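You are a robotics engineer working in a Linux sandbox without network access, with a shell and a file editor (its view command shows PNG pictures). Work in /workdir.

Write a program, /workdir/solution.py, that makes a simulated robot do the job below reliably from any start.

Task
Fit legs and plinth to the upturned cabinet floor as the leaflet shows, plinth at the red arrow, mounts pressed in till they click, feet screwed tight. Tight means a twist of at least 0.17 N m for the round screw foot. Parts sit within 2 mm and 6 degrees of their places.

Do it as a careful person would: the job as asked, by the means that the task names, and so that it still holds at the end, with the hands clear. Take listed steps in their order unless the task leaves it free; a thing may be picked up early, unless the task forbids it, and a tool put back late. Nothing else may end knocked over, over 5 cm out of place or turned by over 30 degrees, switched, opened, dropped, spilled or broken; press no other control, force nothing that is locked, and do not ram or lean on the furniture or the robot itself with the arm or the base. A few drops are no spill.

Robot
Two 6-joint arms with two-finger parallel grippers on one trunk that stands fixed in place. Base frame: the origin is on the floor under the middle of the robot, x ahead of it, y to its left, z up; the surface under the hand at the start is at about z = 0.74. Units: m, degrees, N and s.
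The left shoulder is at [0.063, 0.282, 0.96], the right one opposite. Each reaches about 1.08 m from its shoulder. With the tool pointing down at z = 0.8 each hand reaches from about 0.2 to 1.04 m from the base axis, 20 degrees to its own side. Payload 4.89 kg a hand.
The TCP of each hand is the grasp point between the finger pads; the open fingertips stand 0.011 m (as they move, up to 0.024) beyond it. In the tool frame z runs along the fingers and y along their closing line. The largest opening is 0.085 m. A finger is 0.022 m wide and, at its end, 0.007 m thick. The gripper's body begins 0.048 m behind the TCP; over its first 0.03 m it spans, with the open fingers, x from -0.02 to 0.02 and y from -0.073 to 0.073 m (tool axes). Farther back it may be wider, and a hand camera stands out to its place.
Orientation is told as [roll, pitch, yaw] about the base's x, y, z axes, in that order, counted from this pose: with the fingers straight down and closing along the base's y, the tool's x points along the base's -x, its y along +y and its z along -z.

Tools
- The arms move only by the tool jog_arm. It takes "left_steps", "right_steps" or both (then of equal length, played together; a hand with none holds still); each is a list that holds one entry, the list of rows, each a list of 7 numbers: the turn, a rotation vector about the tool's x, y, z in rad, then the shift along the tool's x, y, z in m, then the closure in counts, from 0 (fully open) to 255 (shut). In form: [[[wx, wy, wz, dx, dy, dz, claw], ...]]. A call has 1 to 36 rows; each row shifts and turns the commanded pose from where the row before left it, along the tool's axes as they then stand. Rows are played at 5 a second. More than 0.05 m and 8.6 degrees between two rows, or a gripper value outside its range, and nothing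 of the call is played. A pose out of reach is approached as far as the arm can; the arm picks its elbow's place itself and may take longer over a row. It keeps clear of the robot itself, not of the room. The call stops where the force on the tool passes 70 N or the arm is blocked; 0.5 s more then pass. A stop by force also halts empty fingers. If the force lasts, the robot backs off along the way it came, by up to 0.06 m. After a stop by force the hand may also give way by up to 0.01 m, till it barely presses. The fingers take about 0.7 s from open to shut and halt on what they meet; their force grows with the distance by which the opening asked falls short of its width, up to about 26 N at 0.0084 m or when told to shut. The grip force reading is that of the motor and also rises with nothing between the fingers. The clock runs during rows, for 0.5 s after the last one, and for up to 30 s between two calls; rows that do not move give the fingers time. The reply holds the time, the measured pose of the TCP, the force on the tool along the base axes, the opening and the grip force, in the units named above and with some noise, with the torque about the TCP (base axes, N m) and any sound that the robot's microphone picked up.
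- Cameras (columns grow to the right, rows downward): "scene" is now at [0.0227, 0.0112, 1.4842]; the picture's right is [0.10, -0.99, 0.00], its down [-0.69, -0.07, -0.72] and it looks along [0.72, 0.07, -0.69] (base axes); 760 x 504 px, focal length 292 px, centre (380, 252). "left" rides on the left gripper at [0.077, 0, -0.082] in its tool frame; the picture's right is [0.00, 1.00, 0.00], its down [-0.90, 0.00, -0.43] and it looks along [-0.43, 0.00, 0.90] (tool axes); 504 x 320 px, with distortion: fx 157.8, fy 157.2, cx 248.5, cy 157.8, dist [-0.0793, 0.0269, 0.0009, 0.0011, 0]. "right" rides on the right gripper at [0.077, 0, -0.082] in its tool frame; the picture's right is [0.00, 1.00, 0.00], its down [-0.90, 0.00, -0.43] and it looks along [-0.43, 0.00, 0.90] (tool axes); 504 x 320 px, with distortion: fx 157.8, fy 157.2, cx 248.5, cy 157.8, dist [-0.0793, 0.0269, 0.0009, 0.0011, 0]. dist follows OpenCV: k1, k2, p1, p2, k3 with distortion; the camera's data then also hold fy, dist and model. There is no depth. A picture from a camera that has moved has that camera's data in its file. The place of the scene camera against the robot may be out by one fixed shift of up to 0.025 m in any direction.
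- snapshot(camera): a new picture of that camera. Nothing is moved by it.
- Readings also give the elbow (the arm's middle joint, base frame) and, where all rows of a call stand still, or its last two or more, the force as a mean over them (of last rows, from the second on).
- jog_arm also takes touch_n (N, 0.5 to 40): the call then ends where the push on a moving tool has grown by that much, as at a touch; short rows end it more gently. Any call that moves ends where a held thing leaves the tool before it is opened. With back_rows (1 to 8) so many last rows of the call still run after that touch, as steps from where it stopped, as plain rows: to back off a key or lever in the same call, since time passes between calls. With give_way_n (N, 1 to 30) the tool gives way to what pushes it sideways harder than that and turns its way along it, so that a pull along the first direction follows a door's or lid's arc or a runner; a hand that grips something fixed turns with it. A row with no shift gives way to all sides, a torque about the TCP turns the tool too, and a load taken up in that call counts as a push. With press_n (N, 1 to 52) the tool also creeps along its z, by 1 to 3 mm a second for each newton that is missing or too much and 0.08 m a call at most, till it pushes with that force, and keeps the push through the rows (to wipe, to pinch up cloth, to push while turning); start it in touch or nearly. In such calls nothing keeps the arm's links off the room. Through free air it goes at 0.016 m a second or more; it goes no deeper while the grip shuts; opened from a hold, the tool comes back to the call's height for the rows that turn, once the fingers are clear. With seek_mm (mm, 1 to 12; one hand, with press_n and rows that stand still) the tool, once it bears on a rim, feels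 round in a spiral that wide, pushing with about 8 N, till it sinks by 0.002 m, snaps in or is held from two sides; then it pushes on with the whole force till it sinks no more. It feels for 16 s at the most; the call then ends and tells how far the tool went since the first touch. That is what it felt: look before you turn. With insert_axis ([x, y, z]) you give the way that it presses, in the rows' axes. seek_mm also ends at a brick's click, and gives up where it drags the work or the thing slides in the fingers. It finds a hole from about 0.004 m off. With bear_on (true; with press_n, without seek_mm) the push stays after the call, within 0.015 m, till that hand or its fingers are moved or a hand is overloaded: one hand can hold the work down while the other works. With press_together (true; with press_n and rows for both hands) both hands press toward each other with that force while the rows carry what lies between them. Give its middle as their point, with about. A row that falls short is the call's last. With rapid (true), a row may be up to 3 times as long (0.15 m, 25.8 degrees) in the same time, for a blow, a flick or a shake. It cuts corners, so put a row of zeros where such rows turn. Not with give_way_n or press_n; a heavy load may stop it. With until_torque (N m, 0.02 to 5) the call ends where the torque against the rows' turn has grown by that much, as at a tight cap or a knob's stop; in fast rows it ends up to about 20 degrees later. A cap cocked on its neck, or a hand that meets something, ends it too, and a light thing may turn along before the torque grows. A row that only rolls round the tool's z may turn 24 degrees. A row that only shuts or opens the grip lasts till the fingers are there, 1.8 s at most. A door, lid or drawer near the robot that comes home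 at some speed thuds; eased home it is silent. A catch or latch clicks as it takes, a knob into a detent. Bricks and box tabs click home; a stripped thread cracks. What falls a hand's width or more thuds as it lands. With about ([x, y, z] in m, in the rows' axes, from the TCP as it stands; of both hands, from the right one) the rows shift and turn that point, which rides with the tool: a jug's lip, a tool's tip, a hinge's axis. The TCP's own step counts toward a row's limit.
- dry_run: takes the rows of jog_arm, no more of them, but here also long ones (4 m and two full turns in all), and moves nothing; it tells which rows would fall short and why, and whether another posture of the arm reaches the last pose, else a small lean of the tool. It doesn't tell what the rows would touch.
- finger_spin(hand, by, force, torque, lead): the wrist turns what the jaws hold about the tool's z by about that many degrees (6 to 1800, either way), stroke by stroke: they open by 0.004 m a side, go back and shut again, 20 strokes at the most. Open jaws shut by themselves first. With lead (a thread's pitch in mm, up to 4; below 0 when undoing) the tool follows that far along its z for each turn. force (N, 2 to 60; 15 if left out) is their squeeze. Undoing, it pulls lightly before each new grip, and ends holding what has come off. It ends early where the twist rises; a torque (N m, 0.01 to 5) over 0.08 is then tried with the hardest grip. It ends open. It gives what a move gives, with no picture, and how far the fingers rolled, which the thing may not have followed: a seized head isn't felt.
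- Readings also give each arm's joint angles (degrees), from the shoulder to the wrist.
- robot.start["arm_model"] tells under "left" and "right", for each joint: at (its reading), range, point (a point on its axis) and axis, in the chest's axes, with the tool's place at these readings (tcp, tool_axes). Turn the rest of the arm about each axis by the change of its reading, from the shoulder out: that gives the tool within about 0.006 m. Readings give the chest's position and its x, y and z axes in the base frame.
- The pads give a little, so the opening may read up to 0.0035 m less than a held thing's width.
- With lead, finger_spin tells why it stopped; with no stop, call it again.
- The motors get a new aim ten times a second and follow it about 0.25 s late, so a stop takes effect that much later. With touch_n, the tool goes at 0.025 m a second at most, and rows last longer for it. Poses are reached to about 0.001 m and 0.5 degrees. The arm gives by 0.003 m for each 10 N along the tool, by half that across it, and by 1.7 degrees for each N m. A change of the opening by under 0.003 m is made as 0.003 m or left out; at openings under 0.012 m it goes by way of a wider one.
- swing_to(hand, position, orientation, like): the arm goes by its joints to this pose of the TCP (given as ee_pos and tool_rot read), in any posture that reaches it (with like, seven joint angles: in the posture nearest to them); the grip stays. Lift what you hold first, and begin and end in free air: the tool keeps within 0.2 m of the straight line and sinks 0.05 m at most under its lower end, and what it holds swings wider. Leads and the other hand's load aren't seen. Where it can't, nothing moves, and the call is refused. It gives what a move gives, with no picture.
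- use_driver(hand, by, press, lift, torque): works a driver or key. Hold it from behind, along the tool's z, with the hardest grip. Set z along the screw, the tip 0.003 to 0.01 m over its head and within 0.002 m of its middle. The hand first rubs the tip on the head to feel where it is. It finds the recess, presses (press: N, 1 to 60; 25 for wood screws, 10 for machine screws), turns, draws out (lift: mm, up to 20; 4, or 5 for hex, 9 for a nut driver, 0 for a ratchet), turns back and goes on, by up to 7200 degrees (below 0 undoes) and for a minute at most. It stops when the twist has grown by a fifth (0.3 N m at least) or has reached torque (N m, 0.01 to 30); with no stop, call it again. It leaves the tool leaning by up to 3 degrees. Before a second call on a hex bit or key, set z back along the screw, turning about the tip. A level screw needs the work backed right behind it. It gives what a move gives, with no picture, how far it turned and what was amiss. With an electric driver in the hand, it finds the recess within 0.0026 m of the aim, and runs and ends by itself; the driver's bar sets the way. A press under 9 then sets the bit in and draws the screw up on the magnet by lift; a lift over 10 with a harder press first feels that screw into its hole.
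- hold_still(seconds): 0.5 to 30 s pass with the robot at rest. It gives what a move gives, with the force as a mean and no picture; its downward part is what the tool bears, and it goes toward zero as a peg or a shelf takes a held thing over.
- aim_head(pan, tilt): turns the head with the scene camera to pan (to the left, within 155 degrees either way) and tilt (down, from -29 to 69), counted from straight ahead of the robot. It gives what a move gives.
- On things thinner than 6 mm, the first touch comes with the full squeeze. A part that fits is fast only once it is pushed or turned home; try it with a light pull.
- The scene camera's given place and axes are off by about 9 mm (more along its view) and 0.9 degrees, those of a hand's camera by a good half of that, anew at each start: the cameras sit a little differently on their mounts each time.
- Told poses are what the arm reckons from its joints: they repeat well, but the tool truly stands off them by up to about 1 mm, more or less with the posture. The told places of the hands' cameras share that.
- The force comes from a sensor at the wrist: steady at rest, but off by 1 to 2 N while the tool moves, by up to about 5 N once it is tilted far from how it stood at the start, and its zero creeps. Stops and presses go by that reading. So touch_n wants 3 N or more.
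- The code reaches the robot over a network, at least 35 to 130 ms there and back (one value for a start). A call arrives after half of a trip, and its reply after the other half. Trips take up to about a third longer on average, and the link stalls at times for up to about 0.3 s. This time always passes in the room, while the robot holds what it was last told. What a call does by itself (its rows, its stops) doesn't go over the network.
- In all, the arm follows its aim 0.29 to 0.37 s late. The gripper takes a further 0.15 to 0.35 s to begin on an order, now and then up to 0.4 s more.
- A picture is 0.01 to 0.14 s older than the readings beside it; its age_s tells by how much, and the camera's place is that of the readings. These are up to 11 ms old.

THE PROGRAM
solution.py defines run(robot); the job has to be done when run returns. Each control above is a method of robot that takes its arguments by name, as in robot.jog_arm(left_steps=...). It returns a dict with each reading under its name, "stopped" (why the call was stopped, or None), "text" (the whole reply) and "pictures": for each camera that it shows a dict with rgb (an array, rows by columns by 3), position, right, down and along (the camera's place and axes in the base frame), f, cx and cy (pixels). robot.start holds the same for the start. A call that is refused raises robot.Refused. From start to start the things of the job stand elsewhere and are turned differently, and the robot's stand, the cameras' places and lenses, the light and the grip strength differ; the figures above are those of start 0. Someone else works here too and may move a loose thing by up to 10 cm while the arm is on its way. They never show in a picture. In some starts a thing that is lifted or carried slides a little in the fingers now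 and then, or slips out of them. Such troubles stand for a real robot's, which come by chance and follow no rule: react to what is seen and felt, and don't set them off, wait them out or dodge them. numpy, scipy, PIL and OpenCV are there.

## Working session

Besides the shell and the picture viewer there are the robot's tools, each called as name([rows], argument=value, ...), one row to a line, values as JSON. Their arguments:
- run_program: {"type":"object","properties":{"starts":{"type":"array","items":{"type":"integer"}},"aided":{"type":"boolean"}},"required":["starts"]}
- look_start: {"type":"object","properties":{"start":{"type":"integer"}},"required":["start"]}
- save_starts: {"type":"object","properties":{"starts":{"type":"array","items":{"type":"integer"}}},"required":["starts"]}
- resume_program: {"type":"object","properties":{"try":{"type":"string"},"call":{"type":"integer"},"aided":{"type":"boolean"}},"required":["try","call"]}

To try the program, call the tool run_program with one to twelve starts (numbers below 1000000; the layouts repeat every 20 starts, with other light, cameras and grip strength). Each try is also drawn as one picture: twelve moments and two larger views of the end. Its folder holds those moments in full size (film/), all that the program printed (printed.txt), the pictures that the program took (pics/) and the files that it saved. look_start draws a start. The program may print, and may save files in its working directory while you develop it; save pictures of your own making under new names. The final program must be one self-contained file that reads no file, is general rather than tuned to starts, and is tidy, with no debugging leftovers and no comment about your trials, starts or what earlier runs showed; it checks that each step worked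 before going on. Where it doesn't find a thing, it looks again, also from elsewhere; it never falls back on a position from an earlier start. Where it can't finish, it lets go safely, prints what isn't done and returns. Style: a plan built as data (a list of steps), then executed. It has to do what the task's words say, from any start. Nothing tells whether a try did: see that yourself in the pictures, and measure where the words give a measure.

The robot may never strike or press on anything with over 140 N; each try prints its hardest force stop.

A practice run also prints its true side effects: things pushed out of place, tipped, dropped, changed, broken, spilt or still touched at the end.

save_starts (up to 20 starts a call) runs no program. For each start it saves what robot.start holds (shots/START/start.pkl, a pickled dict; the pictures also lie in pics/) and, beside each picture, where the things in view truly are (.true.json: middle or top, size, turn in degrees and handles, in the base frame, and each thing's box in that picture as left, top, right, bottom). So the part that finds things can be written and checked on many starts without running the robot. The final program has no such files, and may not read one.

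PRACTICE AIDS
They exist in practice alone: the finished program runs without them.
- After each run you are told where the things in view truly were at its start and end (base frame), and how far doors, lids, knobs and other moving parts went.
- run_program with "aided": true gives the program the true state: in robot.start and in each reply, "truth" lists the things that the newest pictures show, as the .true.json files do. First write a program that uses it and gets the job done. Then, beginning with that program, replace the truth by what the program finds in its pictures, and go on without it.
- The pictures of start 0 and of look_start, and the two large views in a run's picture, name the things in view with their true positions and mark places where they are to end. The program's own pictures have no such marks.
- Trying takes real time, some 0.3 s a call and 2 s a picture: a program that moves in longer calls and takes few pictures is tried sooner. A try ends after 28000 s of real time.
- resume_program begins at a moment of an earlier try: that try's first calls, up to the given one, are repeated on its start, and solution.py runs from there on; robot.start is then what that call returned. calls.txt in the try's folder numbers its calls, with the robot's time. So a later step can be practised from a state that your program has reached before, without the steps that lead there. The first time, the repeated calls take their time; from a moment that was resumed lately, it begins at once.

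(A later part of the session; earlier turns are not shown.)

```bash
cd /workdir; cat dev/debug.py dev/lib.py dev/build.py
```

```text
# ======================= development hooks (not part of the final program)
import pickle, time, traceback, sys, warnings; warnings.simplefilter('ignore')
from PIL import Image
np.set_printoptions(suppress=True, linewidth=200, precision=1)
LOG = open('log.txt', 'w', buffering=1); STATE = dict(calls=0, t=0, truth=[], depth=0, pic=0, last={})
def log(*a): print('%4d %6.1f' % (STATE['calls'], STATE['t']), '  ' * STATE['depth'], *a, file=LOG)
def pp(T): return '%s %s' % (np.round(T[:3, 3] * 1e3, 1), np.round(Rotation.from_matrix(T[:3, :3]).as_euler('xyz', degrees=True), 1))
class Spy:
    def __init__(s, robot): s.r = robot; s.start = robot.start; s.Refused = robot.Refused; s.last = robot.start
    def __getattr__(s, name):
        def f(**k):
            STATE['calls'] += 1
            rep = getattr(s.r, name)(**k); STATE['t'] = rep.get('t', STATE['t'])
            if name == 'snapshot':
                STATE['truth'] = rep.get('truth', [])
            s.last = rep
            extra = [l for l in rep['text'].split('\n') if not l.startswith(('left_', 'right_', 't:', 'chest', 'head ', 'left joints', 'right joints'))]
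            extra = [l for l in extra if 'as much as was asked' not in l and 'torque grew' not in l]
            if name != 'snapshot' and extra: log('>>', name, {a: b for a, b in k.items() if 'steps' not in a}, extra)
            return rep
        return f
def crop(view, parts, tag, w=130, size=390):
    c = np.round(view.project(parts[0].middle)); w = 260 if parts[0].shape in (PLINTH, FLOOR) else 180 if parts[0].shape is VENT else w; sc = size / w
    if parts[0].shape in (PLINTH, FLOOR): c = np.clip(c, (130, 130), (374, 190))
    x0, y0 = c - w / 2
    im = cv2.warpAffine(view.picture['rgb'], np.array([[sc, 0, -x0 * sc], [0, sc, -y0 * sc]], float), (size, size), flags=cv2.INTER_CUBIC)
    im = (255 * (im / 255.) ** .75).astype(np.uint8)
    for p, col in zip(parts, ((255, 0, 255), (0, 255, 255))):
        e = visible(p.shape, p.pose, view, [q for q in parts if q is not p])[0]
        for q in (view.project(apply(p.pose, p.shape.points[e])) - (x0, y0)) * sc: cv2.circle(im, (int(round(q[0])), int(round(q[1]))), 1, col, -1)
    im = im[::-1, ::-1].copy(); cv2.putText(im, '%d %s' % (STATE['calls'], tag), (3, 16), 0, .55, (255, 255, 0), 2)
    return im
def shot(views, parts, tag, w=130):
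    Image.fromarray(np.hstack([crop(v, parts, tag, w) for v in views])).save('dbg_%04d_%s.jpg' % (STATE['calls'], tag.split()[0]), quality=88)
def true_of(part):
    T = [t for t in STATE['truth'] if t['name'].endswith(part.shape.name)]
    if not T: return ''
    t = min(T, key=lambda t: norm(part.middle - t['centre']))
    return 'err %s tilt %.1f/%s yaw %.0f/%s' % ((part.middle - t['centre']) * 1e3, angle(part.pose[:3, 2], UP), t.get('tilt'), heading(part.pose), t.get('yaw'))
def hook(cls, name, before=None, after=None):
    f = getattr(cls, name)
    def g(self, *a, **k):
        ctx = before(self, *a, **k) if before else None
        STATE['depth'] += 1
        try: r = f(self, *a, **k)
        except Trouble as e:
            if not getattr(e, 'told', 0):
                log('!!', name, e); e.told = 1
            raise
        except ValueError: log('!!', traceback.format_exc()); raise
        finally: STATE['depth'] -= 1
        if after: after(self, r, ctx, *a, **k)
        return r
    setattr(cls, name, g)
_match, _look = match, Arm.look
def match(shape, pose, views, others=()):
    s = _match(shape, pose, views, others); STATE['last'] = dict(part=Part(shape, pose, s), views=views); return s
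def look(self, *a):
    v = STATE['view'] = _look(self, *a); v.call = STATE['calls']; v.side = self.side; v.truth = STATE['truth']; return v
Arm.look = look
def dump(job):
    S = dict(arms=[{k: v for k, v in vars(a).items() if k not in ('robot', 'part')} | dict(held=a.part and (a.part.shape.name, a.part.score)) for a in job.arms],
             floor=job.bench.floor.pose, boards=[(p.shape.name if p.shape is LEAFLET else TRAYS.index(p.shape), p.pose) for p in job.bench.boards],
             loose=[(p.shape.name, p.pose, p.score) for p in job.bench.loose], fitted=[(p.shape.name, p.pose) for p in job.bench.fitted], t=STATE['t'])
    pickle.dump(S, open('state_%04d.pkl' % STATE['calls'], 'wb'))
def restore(robot, path):
    S = pickle.load(open(path, 'rb')); SH = {s.shape.name: s.shape for s in PLAN} | dict(leaflet=LEAFLET) | dict(enumerate(TRAYS))
    _init, Arm.__init__ = Arm.__init__, lambda *a: None
    job = Job(robot, PLAN); Arm.__init__ = _init
    for a, d in zip(job.arms, S['arms']):
        a.lost_at = None; a.width = d["gap"]; vars(a).update(d); a.robot = robot; a.part = d['held'] and Part(SH[d['held'][0]], np.eye(4), d['held'][1])
        if a.bias.ndim == 2: a.bias = (a.bias @ S['floor'] - S['floor'])[:3, 3]
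    b = job.bench = Bench(job.arms, S['floor']); b.boards = [Part(SH[n], p) for n, p in S['boards']]
    b.loose = [Part(SH[n], p, s) for n, p, s in S['loose']]; b.fitted = [Part(SH[n], p) for n, p in S['fitted']]
    STATE['calls'] = int(path[-8:-4]); return job
def record(**k):
    with open('rec.pkl', 'ab') as f: pickle.dump(dict(call=STATE['calls'], truth=STATE['truth'], **k), f)
def meta(v): return dict(hands=v.hands, frame=v.frame, told=v.told, pose=v.pose, white=v.white, call=v.call, side=v.side, shared=v.error is not None, truth=v.truth)
def things(job, but=None): return [(TRAYS.index(p.shape) if p.shape in TRAYS else p.shape.name, p.pose) for p in job.bench.things(but)]
def fmt(a): return 'F %s T %s gap %.1f' % (a.force, np.array2string(a.torque, precision=2), a.gap * 1e3)
def gauged(s, r, c, arm):
    L = STATE['last']; sh = arm.part.shape
    log('gauge %.2f' % L['part'].score, pp(placed(arm.grip @ inv(c), apply(arm.grip, sh.middle) - apply(c, sh.middle))), 'bias', L['views'][1].error * 1e3, 'gap %.1f' % (arm.gap * 1e3), 'z %.0f' % (arm.pose[2, 3] * 1e3), true_of(Part(sh, shift(*arm.bias) @ arm.pose @ arm.grip)))
    shot(L['views'], [L['part']], 'gauge', 110); record(kind='gauge', shape=sh.name, nominal=c, grip=arm.grip, views=[meta(v) for v in L['views']], tool=shift(*arm.bias) @ arm.pose)
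def sighted(s, r, c, arm, step, goal):
    L = STATE['last']; held = Part(step.shape, arm.pose @ arm.grip)
    log('seat %.2f' % L['part'].score, 'floor', (r[0] - goal)[:3, 3] * 1e3, '%.1f' % heading(r[0] @ inv(goal)), 'host', (r[1] - r[0])[:3, 3] * 1e3, '%.1f' % heading(r[1] @ inv(r[0])), 'tool', arm.side, pp(arm.pose @ DOWN), true_of(Part(step.shape, shift(*arm.bias) @ held.pose)))
    shot([STATE['view']], [L['part'], held], 'seat'); record(kind='seat', shape=step.shape.name, view=meta(STATE['view']), goal=r[0], target=r[1], held=held.pose, things=things(s), floor=c)
hook(Job, 'fit', lambda s, step, seats: (dump(s), log('FIT', step.shape.name, len(seats), 'setbacks', s.setbacks)))
def updated(s, r, c, regions):
    T = {t['name'] + str(np.round(t['centre'], 2)): t for views, _, _ in regions for v in views for t in getattr(v, 'truth', [])}.values()
    known = s.bench.loose + s.bench.fitted + s.held()
    log('update', 'missing', [m.name for m in s.missing()], 'new', [(p.shape.name, round(float(p.score), 2), *map(int, p.middle * 1e3)) for p in s.bench.loose if p not in c], 'gone', [(p.shape.name, *map(int, p.middle * 1e3)) for p in c if p not in s.bench.loose],
        'UNSEEN', [(t['name'].split()[-1], np.array(t['centre']) * 1e3, t.get('tilt'), t.get('yaw')) for t in T if t['name'].split()[-1] in [x.shape.name for x in PLAN] and not any(t['name'].endswith(p.shape.name) and norm(p.middle - t['centre']) < .012 for p in known)])
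    record(kind='update', things=things(s), before=[(p.shape.name, p.pose, p.score) for p in c], regions=[([meta(v) for v in views if hasattr(v, 'call')], centre, reach) for views, centre, reach in regions])
hook(Job, 'update', lambda s, regions: list(s.bench.loose), updated)
hook(Job, 'take_stock', None, lambda s, r, c: log('stock', pp(s.bench.floor.pose), [(a.bias * 1e3, a.offset[:3] * 1e3) for a in s.arms], [(round(float(p.score), 2), pp(p.pose)) for p in s.bench.boards]))
hook(Job, 'choose', None, lambda s, r, c, *a: log('choose', r[2].side, pp(r[0].pose), '%.2f' % r[0].score, r[1]))
hook(Job, 'inspect', lambda s, arm, part: part.pose, lambda s, r, c, arm, part: (log('inspect %.2f' % part.score, pp(part.pose), 'moved %.1f' % (norm(apply(c, part.shape.middle) - part.middle) * 1e3), true_of(part)), shot(r, [part], 'inspect'), record(kind='inspect', shape=part.shape.name, before=c, after=part.pose, views=[meta(v) for v in r], things=things(s, part))))
hook(Job, 'best_grasp', None, lambda s, r, c, arm, part, *a: log('grasp', pp(GRASPS[part.shape].tools[r[0]] @ DOWN), 'tool', pp(r[1] @ DOWN), 'gap %.0f' % (r[2] * 1e3)))
hook(Bench, 'sidestep', None, lambda s, r, c, part: r.any() and log('SIDESTEP', r * 1e3))
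hook(Job, 'take', lambda s, arm, tool, w, *x: log('take, last match %.2f' % STATE['last']['part'].score, true_of(STATE['last']['part'])), lambda s, r, c, arm, tool, w, *x: log('took', pp(inv(tool) @ arm.pose), fmt(arm), 'want %.1f' % (w * 1e3)))
hook(Job, 'gauge', lambda s, arm: arm.grip, gauged)
hook(Job, 'sight_seat', lambda s, *a: s.bench.floor.pose, sighted)
hook(Arm, 'push', None, lambda a, r, c, way, force, *x: (r or a.part and 'target' in STATE) and log('push', way * 1e3, force, 'short %.1f' % (r * 1e3), fmt(a), pp(inv(STATE['target']) @ a.pose @ a.grip) if a.part and 'target' in STATE else ''))
def confirmed(s, r, c, step, arm, part, seat):
    L = STATE['last']; log('confirm %.2f' % L['part'].score, len(L['views']), pp(inv(placed(part.pose, s.seat_pose(seat)[:3, 3])) @ L['part'].pose), true_of(Part(part.shape, shift(*arm.bias) @ L['part'].pose))); shot(L['views'], [L['part']], 'confirm')
hook(Job, 'confirm', None, confirmed)
hook(Job, 'stroke', lambda s, arm, *a: (arm.force, STATE.update(tw=[])), lambda s, r, c, arm, at, span, free: log('stroke', arm.side, 'span %d free %.0f turned %.0f' % (span, free, r), 'F0', c[0], fmt(arm), 'twist %.2f' % _twist(arm, s.placed.part.middle), 'lean %.0f' % angle(arm.pose[:3, 2], -UP), ' '.join('%.2f' % t for t in STATE['tw'])))
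_twist = Arm.twist
hook(Arm, 'twist', None, lambda a, r, c, *x: STATE['tw'].append(r))
hook(Job, 'follow_floor', lambda s, *a: s.bench.floor.pose, lambda s, r, c, views, rough: (not r or len(views) > 1 or s.placed) and log('follow', r, len(views), '%.2f' % STATE['last']['part'].score, pp(placed(s.bench.floor.pose @ inv(c), (s.bench.floor.pose - c)[:3, 3]))))
for _n in ('hand_over', 'put_down', 'recover', 'search', 'survey', 'screw', 'press_mounts', 'true_up'):
    if hasattr(Job, _n): hook(Job, _n, lambda s, *a, _n=_n: log(_n.upper()))
_best_fit = best_fit
def best_fit(shape, poses, views, others=(), slack=(9, 9, 9, 20, 20, 20)):
    r = _best_fit(shape, poses, views, others, slack); STATE['last'] = dict(part=r, views=views)
    if shape is PLINTH and slack[4] == 0.1:
        f = next((t for t in STATE['truth'] if 'floor' in t['name']), None)
        log('plinth %.2f' % r.score, len(views), pp(inv(poses[0]) @ r.pose), 'middle', (apply(inv(poses[0]) @ r.pose, PLINTH.middle) - PLINTH.middle) * 1e3,
            'truth', f and [(t['name'][-6:], apply(inv(shift(*f['centre']) @ turn('z', f['yaw'])), np.array(t['centre'])) * 1e3, t['tilt']) for t in STATE['truth'] if t['name'].endswith(('plinth', 'vent'))])
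        record(kind='true', shape='plinth', nominal=poses[0], seen=r.pose, views=[meta(v) for v in views], things=[(TRAYS.index(p.shape) if p.shape in TRAYS else p.shape.name, p.pose) for p in others])
    return r
_settle = Arm.settle
def settle(a, *x):
    _settle(a, *x); STATE['rest'] = (STATE.get('rest', [0]) + [a.force[2]])[-2:]
Arm.settle = settle
hook(Job, 'fetch', None, lambda s, r, c, step, seats: log('load %s %.2f' % (step.shape.name, STATE['rest'][0] - STATE['rest'][1])))
hook(Bench, 'travel'); hook(Job, 'carry');
#EXPERIMENT
hook(Job, 'insert', lambda s, arm, step, target: STATE.update(target=target), lambda s, r, c, *a: (log('inserted'), STATE.pop('target')))
_run = run
def run(robot):
    t0 = time.time(); robot = Spy(robot)
    try:
        if RESUME:
            import os
            job = restore(robot, '/workdir/runs/' + next(r for r in RESUME.split(',') if r.split('/')[0].split('_')[1] == os.getcwd().split('_')[-1])); n = 0
            for step in PLAN:
                seats = [s for s in step.seats if not any(p.shape is step.shape and norm((p.pose - job.seat_pose(s))[:3, 3]) < .01 for p in job.bench.fitted)]
                while seats and n < LIMIT:
                    seats.remove(job.persist(job.fit, step, seats)); print(step.shape.name, 'fitted'); n += 1
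            job.stand_back()
        else: _run(robot)
    except Exception: log(traceback.format_exc()); print(traceback.format_exc()[-700:])
    log('END wall %.0f' % (time.time() - t0))
import glob, pickle, sys, time
sys.path.insert(0,'/workdir/dev')
from mont import mont
for _f in sorted(glob.glob('/workdir/dev/m[0-9]_*.py')):
    exec(compile(open(_f).read(), _f, 'exec'), globals())
def overlay(view, parts, others=None, sc=3, box=None, gamma=.8, col=(255,0,255)):
    im=view.picture['rgb']
    if box is None: box=(0,0,im.shape[1],im.shape[0])
    x0,y0,w,h=box
    im=cv2.warpAffine(im,np.array([[sc,0,-x0*sc],[0,sc,-y0*sc]],float),(int(w*sc),int(h*sc)),flags=cv2.INTER_CUBIC)
    im=(255*(im/255.)**gamma).astype(np.uint8)
    for p in parts:
        e,o,_=visible(p.shape,p.pose,view,[q for q in (parts if others is None else others) if q is not p])
        for q in (view.project(apply(p.pose,p.shape.points[e]))-(x0,y0))*sc:
            cv2.circle(im,(int(round(q[0])),int(round(q[1]))),1 if sc>2.5 else 0,col,-1)
    return im[::-1,::-1].copy() if view.hands else im
def closeup(view, part, w=90, sc=4, others=(), h=None, **k):
    h=h or w
    c=np.round(view.project(part.middle))
    return overlay(view,[part],others,sc,(c[0]-w/2,c[1]-h/2,w,h),**k)
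def pp(T): return '%s %s'%(np.round(T[:3,3]*1e3,1),np.round(Rotation.from_matrix(T[:3,:3]).as_euler('xyz',degrees=True),1))

def toolT(s):
    T=np.eye(4); T[:3,:3]=s['R']; T[:3,3]=s['p']; return T

NAMES={'green plinth':PLINTH,'grey leg mount':MOUNT,'orange plinth catch':CATCH,'round screw foot':FOOT,'silver plinth vent':VENT,'square black leg':LEG}
def load(n,tags=('survey',)):
    d=pickle.load(open(f'/workdir/data/s{n}.pkl','rb')); cal=pickle.load(open('/workdir/data/cal.pkl','rb'))[n]
    V={side:[View(s,cal[side][0],cal[side][2],[(toolT(s),s['gap'])]) for s in d['shots'] if s['side']==side and s['tag'] in tags] for side in cal}
    return V,cal,[t for t in d['truth'] if t['name'] in NAMES]

import json, os
from PIL import Image
def pics(run):
    """[(call, side, picture)] of a run's hand pictures"""
    d='/workdir/runs/'+run
    calls=[int(l.split()[0]) for l in open(d+'/calls.txt') if 'snapshot' in l]
    files=sorted([f for f in glob.glob(d+'/pics/*.png') if not os.path.basename(f).startswith('000_')],key=lambda f:int(os.path.basename(f).split('_')[0]))
    out=[]
    for c,f in zip(calls[-len(files):],files):
        out.append((c,f[:-4].split('_')[-1],f))
    return out
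def picture(f):
    p=json.load(open(f[:-4]+'.json')); p['rgb']=np.array(Image.open(f).convert('RGB')); return p
CAMT=np.eye(4); _a=np.radians(25.5); CAMT[:3]=np.column_stack([(0,1,0),(-np.cos(_a),0,-np.sin(_a)),(-np.sin(_a),0,np.cos(_a)),(0.077,0,-0.082)])
def view_of(f,offset=np.zeros(6),white=np.ones(3),gap=.085):
    p=picture(f); v=View(p); return View(p,offset,white,[(v.told@inv(CAMT),gap)])

SH={s.name:s for s in (MOUNT,LEG,CATCH,FOOT,VENT,PLINTH,LEAFLET,FLOOR)}|dict(enumerate(TRAYS))|{'tray':TRAYS[0]}
def records(run):
    out=[]
    with open(f'/workdir/runs/{run}/rec.pkl','rb') as f:
        while True:
            try: out.append(pickle.load(f))
            except EOFError: return out
@functools.lru_cache(None)
def picfiles(run): return {c:f for c,s,f in pics(run)}
def rebuild(run,m,error=None):
    v=View(picture(picfiles(run)[m['call']]),np.zeros(6),m['white'],m['hands'],m['frame'],error if m['shared'] else None); v.pose=m['pose']; return v
def restore(path):
    S = pickle.load(open('/workdir/runs/'+path+'.pkl', 'rb'))
    _init, Arm.__init__ = Arm.__init__, lambda *a: None
    job = Job(None, PLAN); Arm.__init__ = _init
    for a,d in zip(job.arms,S['arms']):
        a.lost_at=None; vars(a).update(d); a.part = d['held'] and Part(SH[d['held'][0]], np.eye(4), d['held'][1])
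    b = job.bench = Bench(job.arms, S['floor']); b.boards = [Part(SH[n], p) for n, p in S['boards']]
    b.loose = [Part(SH[n], p, s) for n, p, s in S['loose']]; b.fitted = [Part(SH[n], p) for n, p in S['fitted']]
    return job
np.set_printoptions(suppress=True,linewidth=200,precision=1)
def views_between(run,J,a,b):
    out=[]
    for c,s,f in pics(run):
        if a<=c<=b and s in('left','right'):
            arm=J.arms[s=='right']; v=view_of(f); w=View(v.picture,arm.offset,arm.white,v.hands,shift(*-arm.bias)); w.side=s; w.call=c; out.append(w)
    return out
def updates(run):
    for r in records(run):
        if r['kind']=='update':
            r['known']=[Part(SH[n],p) for n,p in r['things']]
            r['load']=lambda r=r:[([rebuild(run,m) for m in ms],c,reach) for ms,c,reach in r['regions']]
            yield r
import glob,sys,re,os
src=''.join(open(f).read().strip('\n')+'\n\n\n' for f in sorted(glob.glob('/workdir/dev/m[0-9]_*.py'))).rstrip('\n')+'\n'
if sys.argv[1]=='debug':
    src+='\nRESUME, LIMIT = %r, %s\n'%(sys.argv[2] if len(sys.argv)>2 else None, sys.argv[3] if len(sys.argv)>3 else 99)+open('/workdir/dev/debug.py').read().replace('#EXPERIMENT',open(os.environ['EXP']).read() if 'EXP' in os.environ else '')
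open('/workdir/solution.py','w').write(src); compile(src,'solution.py','exec'); print(src.count('\n'),'lines')
```

```bash
cd /workdir; cat dev/m2_vision.py | sed -n 1,330p
```

```text
# ------------------------------------------------------------------ vision

LEVELS = (0, 9 * MM, 20 * MM)  # the table, a tray, the floor
SURE = 0.43  # the merit of a fit that can be trusted


def ramp(x, low, high):
    return np.clip((x - low) / (high - low), 0, 1)


def fingertip(gap):
    """How far the fingertips stand beyond the TCP at this opening."""
    return np.sqrt(0.0575 ** 2 - (gap / 2 - 0.0055) ** 2) - 0.033


class View:
    """One picture, its corrected camera, and the colour and edge maps drawn from it.

    hands lists the hands in it as (told tool pose, opening); frame takes told places to the ones worked with.
    Views that are given one and the same error share a camera whose place is mended as shapes are fitted to them.
    """

    def __init__(self, picture, offset=np.zeros(6), white=np.ones(3), hands=(), frame=np.eye(4), error=None):
        self.picture, self.white, self.hands, self.frame, self.error = picture, white, hands, frame, error
        self.told = np.eye(4)
        self.told[:3] = np.column_stack([picture[k] for k in ("right", "down", "along", "position")])
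        self.focal = np.array([picture["f"], picture.get("fy", picture["f"])])
        self.centre = np.array([picture["cx"], picture["cy"]])
        self.dist = np.array(picture.get("dist", np.zeros(5)), float)
        self.size = np.array(picture["rgb"].shape[1::-1])
        self.correct(offset)

    def correct(self, offset):
        self.pose = self.frame @ self.told @ shift(*offset[:3]) @ twist(offset[3:])

    @property
    def eye(self):
        return self.pose[:3, 3] if self.error is None else apply(self.pose, self.error)

    def project(self, points):
        c = (points - self.eye) @ self.pose[:3, :3]
        depth = np.maximum(c[..., 2], 0.005)
        x, y = np.clip(c[..., 0] / depth, -4, 4), np.clip(c[..., 1] / depth, -4, 4)
        k1, k2, p1, p2, k3 = self.dist
        r = x * x + y * y
        bulge = np.maximum(1 + r * (k1 + r * (k2 + r * k3)), 0.6)
        bent = np.stack([x * bulge + 2 * p1 * x * y + p2 * (r + 2 * x * x),
                         y * bulge + 2 * p2 * x * y + p1 * (r + 2 * y * y)], -1)
        return bent * self.focal + self.centre

    def slopes(self, points):
        """Pixels of the points, and the pixels that each moves by per metre along the base axes."""
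        pixels = self.project(points[..., None, :] + np.vstack([np.zeros(3), np.eye(3) * 1e-5]))
        return pixels[..., 0, :], (pixels[..., 1:, :] - pixels[..., :1, :]) / 1e-5

    def on_level(self, pixels, z):
        rays = cv2.undistortPoints(((pixels - self.centre) / self.focal)[:, None], np.eye(3), self.dist)[:, 0]
        rays = np.column_stack([rays, np.ones(len(rays))]) @ self.pose[:3, :3].T
        return self.eye + rays * (z - self.eye[2]) / rays[:, 2:]

    def index(self, pixels):
        """Flat indices into the maps; pixels outside the picture fall on its blanked border."""
        u = np.clip(pixels + 0.5, 0, self.size - 1).astype(np.int32)
        return u[..., 1] * self.size[0] + u[..., 0]

    def covered(self, *clouds):
        """Which pixels lie within the outline of one of the clouds of points."""
        mask = np.zeros(self.size[::-1], np.uint8)
        for cloud in clouds:
            cv2.fillConvexPoly(mask, cv2.convexHull(self.project(cloud).round().astype(np.int32)), 1)
        return cv2.dilate(mask, np.ones((3, 3), np.uint8)).ravel() > 0

    def free(self):
        """1 where the picture shows the room, 0 on its border and on the hands."""
        mask = np.zeros(self.size[::-1], np.uint8)
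        mask[2:-2, 2:-2] = 1
        for tool, gap in self.hands:
            half, tip = gap / 2, fingertip(gap)
            blocks = [((-0.0115, 0.0115), (half, half + 0.008), (tip - 0.04, tip)),
                      ((-0.0125, 0.0125), (half, half + 0.013), (tip - 0.04, tip - 0.018)),
                      ((-0.02, 0.02), (half + 0.003, half + 0.034), (-0.06, tip - 0.036)),
                      ((-0.02, 0.02), (0, 0.075), (-0.075, -0.055))]
            for block, side in itertools.product(blocks, (1, -1)):
                corners = np.array(list(itertools.product(*block))) * (1, side, 1)
                pixels = np.clip(self.project(apply(self.frame @ tool, corners)), -3000, 3000).round().astype(np.int32)
                cv2.fillConvexPoly(mask, cv2.convexHull(pixels), 0)
            mask = cv2.erode(mask, np.ones((3, 3), np.uint8))
        return mask.ravel()

    def colours(self):
        """Brightness and two colour differences, after white balance."""
        r, g, b = cv2.split(self.picture["rgb"] / self.white.astype(np.float32))
        return np.dstack([(r + g + b) / 3, 1.2 * (r - g), 1.2 * (b - g)])

    def tones(self):
        """For each tone, how well each pixel fits it (0 to 255)."""
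        rgb = cv2.GaussianBlur(self.picture["rgb"] / self.white.astype(np.float32), (0, 0), 0.7).reshape(-1, 3)
        red, blue = np.log((rgb[:, ::2] + 18) / (rgb[:, 1:2] + 18)).T
        greenness, warmth, light = -(red + blue) / 2, red - blue, rgb.mean(1)
        bench = (greenness > 0.07) & (red < -0.06) & (self.free > 0)
        level, tint = (np.median(light[bench]), np.median(greenness[bench])) if bench.sum() > 1500 else (120, 0.15)
        light = light / np.clip(level, 80, 200)
        green = ramp(greenness, 0.35 * tint, 0.7 * tint) * ramp(-red, 0, 0.05)
        warm = ramp(warmth, 0.12, 0.3)
        plain = (1 - green) * (1 - warm)
        glaring = ramp(red + 0.45 * blue, 0, 0.05) * ramp(red, 0.1, 0.15) * ramp(light, 0.8, 1)
        orange = np.maximum(ramp(red + 0.25 * np.minimum(light, 1), 0.5, 0.65), 0.7 * glaring)
        dark = (1 - ramp(light, 0.42, 0.7)) * np.maximum(plain, 1 - ramp(light, 0.12, 0.25))
        maps = [dark, plain * ramp(light, 0.15, 0.45) * (1 - ramp(light, 1.45, 1.7)), orange, green,
                plain * ramp(light, 0.9, 1.15), warm * (1 - orange), 0.7 + 0 * light]
        return (np.array(maps) * 255).astype(np.uint8) * self.free

    def grain(self):
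        """Edge strength (up to 1) with twice the edge normal's angle, as a complex number for each pixel."""
        smooth = cv2.GaussianBlur(self.colours, (0, 0), 0.8)
        dx, dy = cv2.Sobel(smooth, -1, 1, 0) / 8, cv2.Sobel(smooth, -1, 0, 1) / 8
        tensor = np.dstack([(dx * dx - dy * dy).sum(2), 2 * (dx * dy).sum(2)])
        tensor /= norm(tensor, axis=2, keepdims=True) + 16
        return cv2.GaussianBlur(tensor, (0, 0), 0.8).view(np.complex64).ravel() * self.free


class Part:
    """A thing on the bench: its shape, its pose, and how well that matched the pictures."""

    def __init__(self, shape, pose, score=0.0):
        self.shape, self.pose, self.score = shape, pose, score
        self.tries = collections.Counter()

    @property
    def middle(self):
        return apply(self.pose, self.shape.middle)

    @property
    def merit(self):
        """The score, allowing for the vent's shine."""
        return self.score * (1.8 if self.shape is VENT else 1)

    @property
    def bounds(self):
        corners = apply(self.pose, self.shape.corners)
        return corners.min(0), corners.max(0)

    def distance(self, points):
        return self.shape.distance((points - self.pose[:3, 3]) @ self.pose[:3, :3])


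def visible(shape, pose, view, others):
    """The shape's aspect in a view, less what the fingers and the other parts hide."""
    edges, outline, skin = shape.aspect(apply(inv(pose), view.eye))
    points = apply(pose, np.vstack([shape.points[edges], shape.skin[skin]]))
    keep = view.free[view.index(view.project(points))] > 0
    middle = apply(pose, shape.middle)
    sight = unit(view.eye - middle)
    for other in others:
        offset = other.middle - middle
        if norm(offset - sight * max(offset @ sight, 0)) < shape.radius + other.shape.radius:
            back = inv(other.pose)
            keep &= ~other.shape.blocking(apply(back, points), apply(back, view.eye))[0]
    return edges[keep[:len(edges)]], outline[keep[:len(edges)]], skin[keep[len(edges):]]


def edge_normals(shape, edges, rotation, slopes):
    """Picture normals of the edge samples, pointing outward on the outline."""
    along = ((shape.tangents[edges] @ rotation)[..., None] * slopes).sum(-2)
    normals = unit(along[..., ::-1] * (-1, 1))
    outward = (((shape.n1 + shape.n2)[edges] @ rotation)[..., None] * slopes).sum(-2)
    return normals * np.where((normals * outward).sum(-1, keepdims=True) < 0, -1, 1)


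def find_edges(view, pixels, normals, tones, reach):
    """The best edge within reach pixels along each normal: its offset and how much to trust it.

    Where a tone is given (not SHINY), the edge should have that tone on its inner side.
    """
    steps = np.arange(-reach - 1.5, reach + 1.6, 0.5)
    lines = pixels[:, None] + normals[:, None] * steps[:, None]
    profile = sum(cv2.remap(view.colours, (lines + k * normals[:, None, ::-1] * (-1, 1)).astype(np.float32), None,
                            cv2.INTER_CUBIC if reach <= 2 else cv2.INTER_LINEAR) for k in (-1, 0, 1)) / 3
    rise = norm(profile[:, 4:] - profile[:, :-4], axis=2)
    before, peak, after = rise[:, :-2], rise[:, 1:-1], rise[:, 2:]
    index = view.index(lines)
    member = view.tones[tones[:, None], index] / 255
    fitting = np.where((tones == SHINY)[:, None], 1, 0.3 + 0.7 * member[:, :-6] * (1 - 0.6 * member[:, 6:]))
    worth = ((peak >= before) & (peak > after)) * peak / (peak + 12) * fitting * view.free[index[:, 6:]]
    best = np.arange(len(pixels)), (worth * np.exp(-(steps[3:-3] / reach) ** 2)).argmax(1)
    fine = 0.25 * (before - after)[best] / np.minimum((before - 2 * peak + after)[best], -1e-6)
    return steps[3:-3][best[1]] + np.clip(fine, -0.5, 0.5), worth[best] * peak[best] / (peak[best] + 15)


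def refine(shape, pose, views, others=(), reaches=(4, 3, 2, 2), slack=(9, 9, 9, 20, 20, 20)):
    """Pulls a pose onto the edges in the views; slack (mm, degrees) is how far it may be off along and about the axes."""
    spread = np.r_[np.array(slack[:3]) * MM, np.radians(slack[3:]), np.full(3, 1.5 * MM)]
    first, error = Part(shape, pose), next((v.error for v in views if v.error is not None), np.zeros(3))
    for count, reach in enumerate(reaches):
        if count % 2 == 0:
            aspects = [visible(shape, pose, view, others) for view in views]
        middle, rows = apply(pose, shape.middle), []
        for view, (edges, outline, _) in zip(views, aspects):
            if len(edges) > 8:
                points = apply(pose, shape.points[edges])
                pixels, slopes = view.slopes(points)
                normals = edge_normals(shape, edges, pose[:3, :3].T, slopes)
                push = (slopes * normals[:, None]).sum(2)
                found = find_edges(view, pixels, normals, np.where(outline, shape.edge_tones[edges], SHINY), reach)
                rows.append(np.column_stack([push, np.cross(points - middle, push),
                                             -push @ view.pose[:3, :3] * (view.error is not None), *found]))
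        if not rows:
            break
        rows = np.vstack(rows)
        J, offsets, trust = rows[:, :9] * spread, rows[:, 9], rows[:, 10]
        drift, step = np.r_[middle - first.middle, rotvec_of(pose @ inv(first.pose)), error] / spread, np.zeros(9)
        for _ in range(4):
            weights = trust / (1 + ((offsets - J @ step) / (0.35 * reach)) ** 2) / max(reach - 1, 1)
            step = np.linalg.solve((J.T * weights) @ J + np.eye(9), J.T @ (weights * offsets) - drift)
        step *= spread
        pose = shift(*(middle + step[:3])) @ twist(step[3:6]) @ shift(*-middle) @ pose
        error += step[6:]
    return pose


def match(shape, pose, views, others=()):
    """How well a pose fits the views, from 0 to 1: edges in place, the right tone inside, another tone outside."""
    sums, counts = np.zeros(4), np.full(4, 5.0)
    for view in views:
        edges, outline, skin = visible(shape, pose, view, others)
        if len(edges) > 8:
            pixels, slopes = view.slopes(apply(pose, shape.points[edges]))
            normals = edge_normals(shape, edges, pose[:3, :3].T, slopes)
            offsets, trust = find_edges(view, pixels, normals, np.full(len(edges), SHINY), 2)
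            aligned = (view.grain[view.index(pixels)] * (normals @ (1, -1j)) ** 2).real
            hits = np.exp(-(offsets / 0.9) ** 2) * ramp(trust, 0.03, 0.3) * ramp(aligned, -0.1, 0.15)
            tones, spots = shape.skin_tones[skin], view.index(view.project(apply(pose, shape.skin[skin])))
            beside = view.index(pixels + 2.5 * normals)[outline]
            outside = view.tones[shape.edge_tones[edges][outline], beside] / 255
            outside *= 1 - view.tones[WHITE, beside] / 255 * (shape.tone == GREY)
            brackets = view.tones[DARK:GREY + 1, spots[tones == DARK]].max(0) / 255
            terms = hits, view.tones[tones, spots] / 255, 1 - outside, brackets - 0.4
            sums += [t.sum() for t in terms]
            counts += [len(t) for t in terms]
    edge, inside, outside, brackets = sums / counts
    return edge * (0.2 + 0.8 * inside) * (0.85 + 0.8 * brackets if shape is PLINTH else 0.6 + 0.4 * outside)


def promise(shape, poses, moves, view):
    """A quick measure of how well each pose, shifted by each move, fits a view."""
    def lookup(maps, points, nudge=0.0, layer=0):
        index = view.index(view.project(points @ R + origins[:, None]) + nudge) + layer * len(view.free)
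        return maps.take(index.astype(np.int32)[..., None] + offsets, mode="clip")

    R, origins = poses[:, :3, :3].transpose(0, 2, 1), poses[:, :3, 3]
    eyes = (R @ (view.eye - origins)[..., None])[..., 0]
    edges, outline, skin = map(np.array, zip(*map(shape.rough_aspect, eyes)))
    slopes = view.slopes((shape.middle @ R + origins).mean(0))[1]
    offsets = np.round(moves @ slopes).astype(np.int32) @ np.array([1, view.size[0]], np.int32)
    phases = (edge_normals(shape, edges, R, slopes) @ (1, -1j)).astype(np.complex64) ** 2
    inside = lookup(view.tones, shape.skin[skin], 0, shape.skin_tones[skin]).mean(1, np.float32)
    outside = lookup(view.tones, shape.points[outline], 3 * edge_normals(shape, outline, R, slopes), shape.tone).mean(1, np.float32)
    return (phases[:, None] @ lookup(view.grain, shape.points[edges]))[:, 0].real / edges.shape[1] + (0.5 * inside - 0.2 * outside) / 255


def scan(shape, poses, moves, views, count, spacing):
    """The few of the poses that fit the views best, each shifted by the best of the moves, spacing degrees apart."""
    scores = np.vstack([sum(promise(shape, batch, moves, view) for view in views)
                        for batch in np.array_split(poses, len(poses) // 300 + 1)])
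    found = []
    for k in np.argsort(-scores.max(1))[:10 * count]:
        pose = shift(*moves[scores[k].argmax()]) @ poses[k]
        if len(found) < count and all(apart(pose, twin)[1] > spacing for p in found for twin in shape.alike(p)):
            found.append(pose)
    return found


def headroom(points, others):
    """How far points stay clear of the table, the floor and the trays."""
    gaps = [p.shape.solids[0].distance(apply(inv(p.pose), points)) for p in others if p.shape in (FLOOR, *TRAYS)]
    return np.min([points[..., 2] - TABLE_Z, *gaps], 0)


def guesses(shape, spot, views, others, spread=12 * MM, count=4):
    """The best few of many rough poses near a spot: each way of resting, at every heading, on each level there."""
    turns = [turn("z", yaw) @ rest for rest in shape.rests
             for yaw in np.arange(0, 360 / shape.symmetry if abs(rest[2, 2]) > 0.99 else 360, 15)]
    poses = [placed(T, np.r_[(spot - apply(T, shape.middle))[:2], TABLE_Z - apply(T, shape.corners)[:, 2].min()]) for T in turns]
    levels = [z for z in LEVELS if headroom(plan_grid(spot, 0.02, 0.02, TABLE_Z + z + 4 * MM, 0.013), others).max() > 0]
    steps = np.linspace(-spread, spread, 7)
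    return scan(shape, np.array(poses), np.array(list(itertools.product(steps, steps, levels or LEVELS))), views, count, 20)


def tumbles(part, views):
    """The best few of many rough poses near a part: turned any way at all, or for a long one, tipped and rolled."""
    shape, rng = part.shape, np.random.default_rng(0)
    if shape in LONG:
        askew = Rotation.from_euler("xyz", rng.uniform(-1, 1, (2500, 3)) * (40, *[3 / shape.radius] * 2) * rng.random((2500, 3)), True)
    else:
        askew = Rotation.random(2000, rng)
    poses = np.tile(part.pose, (len(askew), 1, 1))
    poses[:, :3, :3] = part.pose[:3, :3] @ askew.as_matrix()
    poses[:, :3, 3] = part.middle - poses[:, :3, :3] @ shape.middle
    steps = np.linspace(-18, 18, 7) * MM
    return scan(shape, poses, np.array(list(itertools.product(steps, steps, 1.3 * steps + 8 * MM))), views, 12, 4 if shape in LONG else 20)


def slips(shape, grip, views):
    """The best few of the rough poses that a part may have slid and tipped to between the pads."""
    poses = [turn("y", pitch) @ twin for twin in twins(shape, grip) for pitch in range(-44, 45, 4)]
    moves = np.array(list(itertools.product(range(-18, 19, 2), [0], range(-10, 31, 2)))) * MM
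    return scan(shape, np.array(poses), moves, views, 3, 7)


def twins(shape, pose):
    """This pose and the ones that are easily mistaken for it."""
    flips = {s: shift(z=z * MM) @ turn("x", 180) for s, z in ((VENT, 38), (LEG, 41), (FOOT, 11.7))} | {PLINTH: turn("z", 180)}
    return [pose, pose @ flips[shape]] if shape in flips else [pose]


def credit(shape, pose, others):
    """Less than 1 for a pose that would lie sunk in what bears it, or that is only a picture on the leaflet."""
    if any(p.shape is LEAFLET and BEHIND_LEAFLET.distance(apply(inv(p.pose) @ pose, shape.middle)) < 0 for p in others):
        return 0.5
    return 1 - 0.5 * ramp(-headroom(apply(pose, shape.skin), others).min(), 3 * MM, 7 * MM) if others else 1


def best_views(views, point, count):
    """The nearest views that show the surroundings of a point."""
    around = point + np.vstack([np.eye(3), -np.eye(3)]) * 0.02
```

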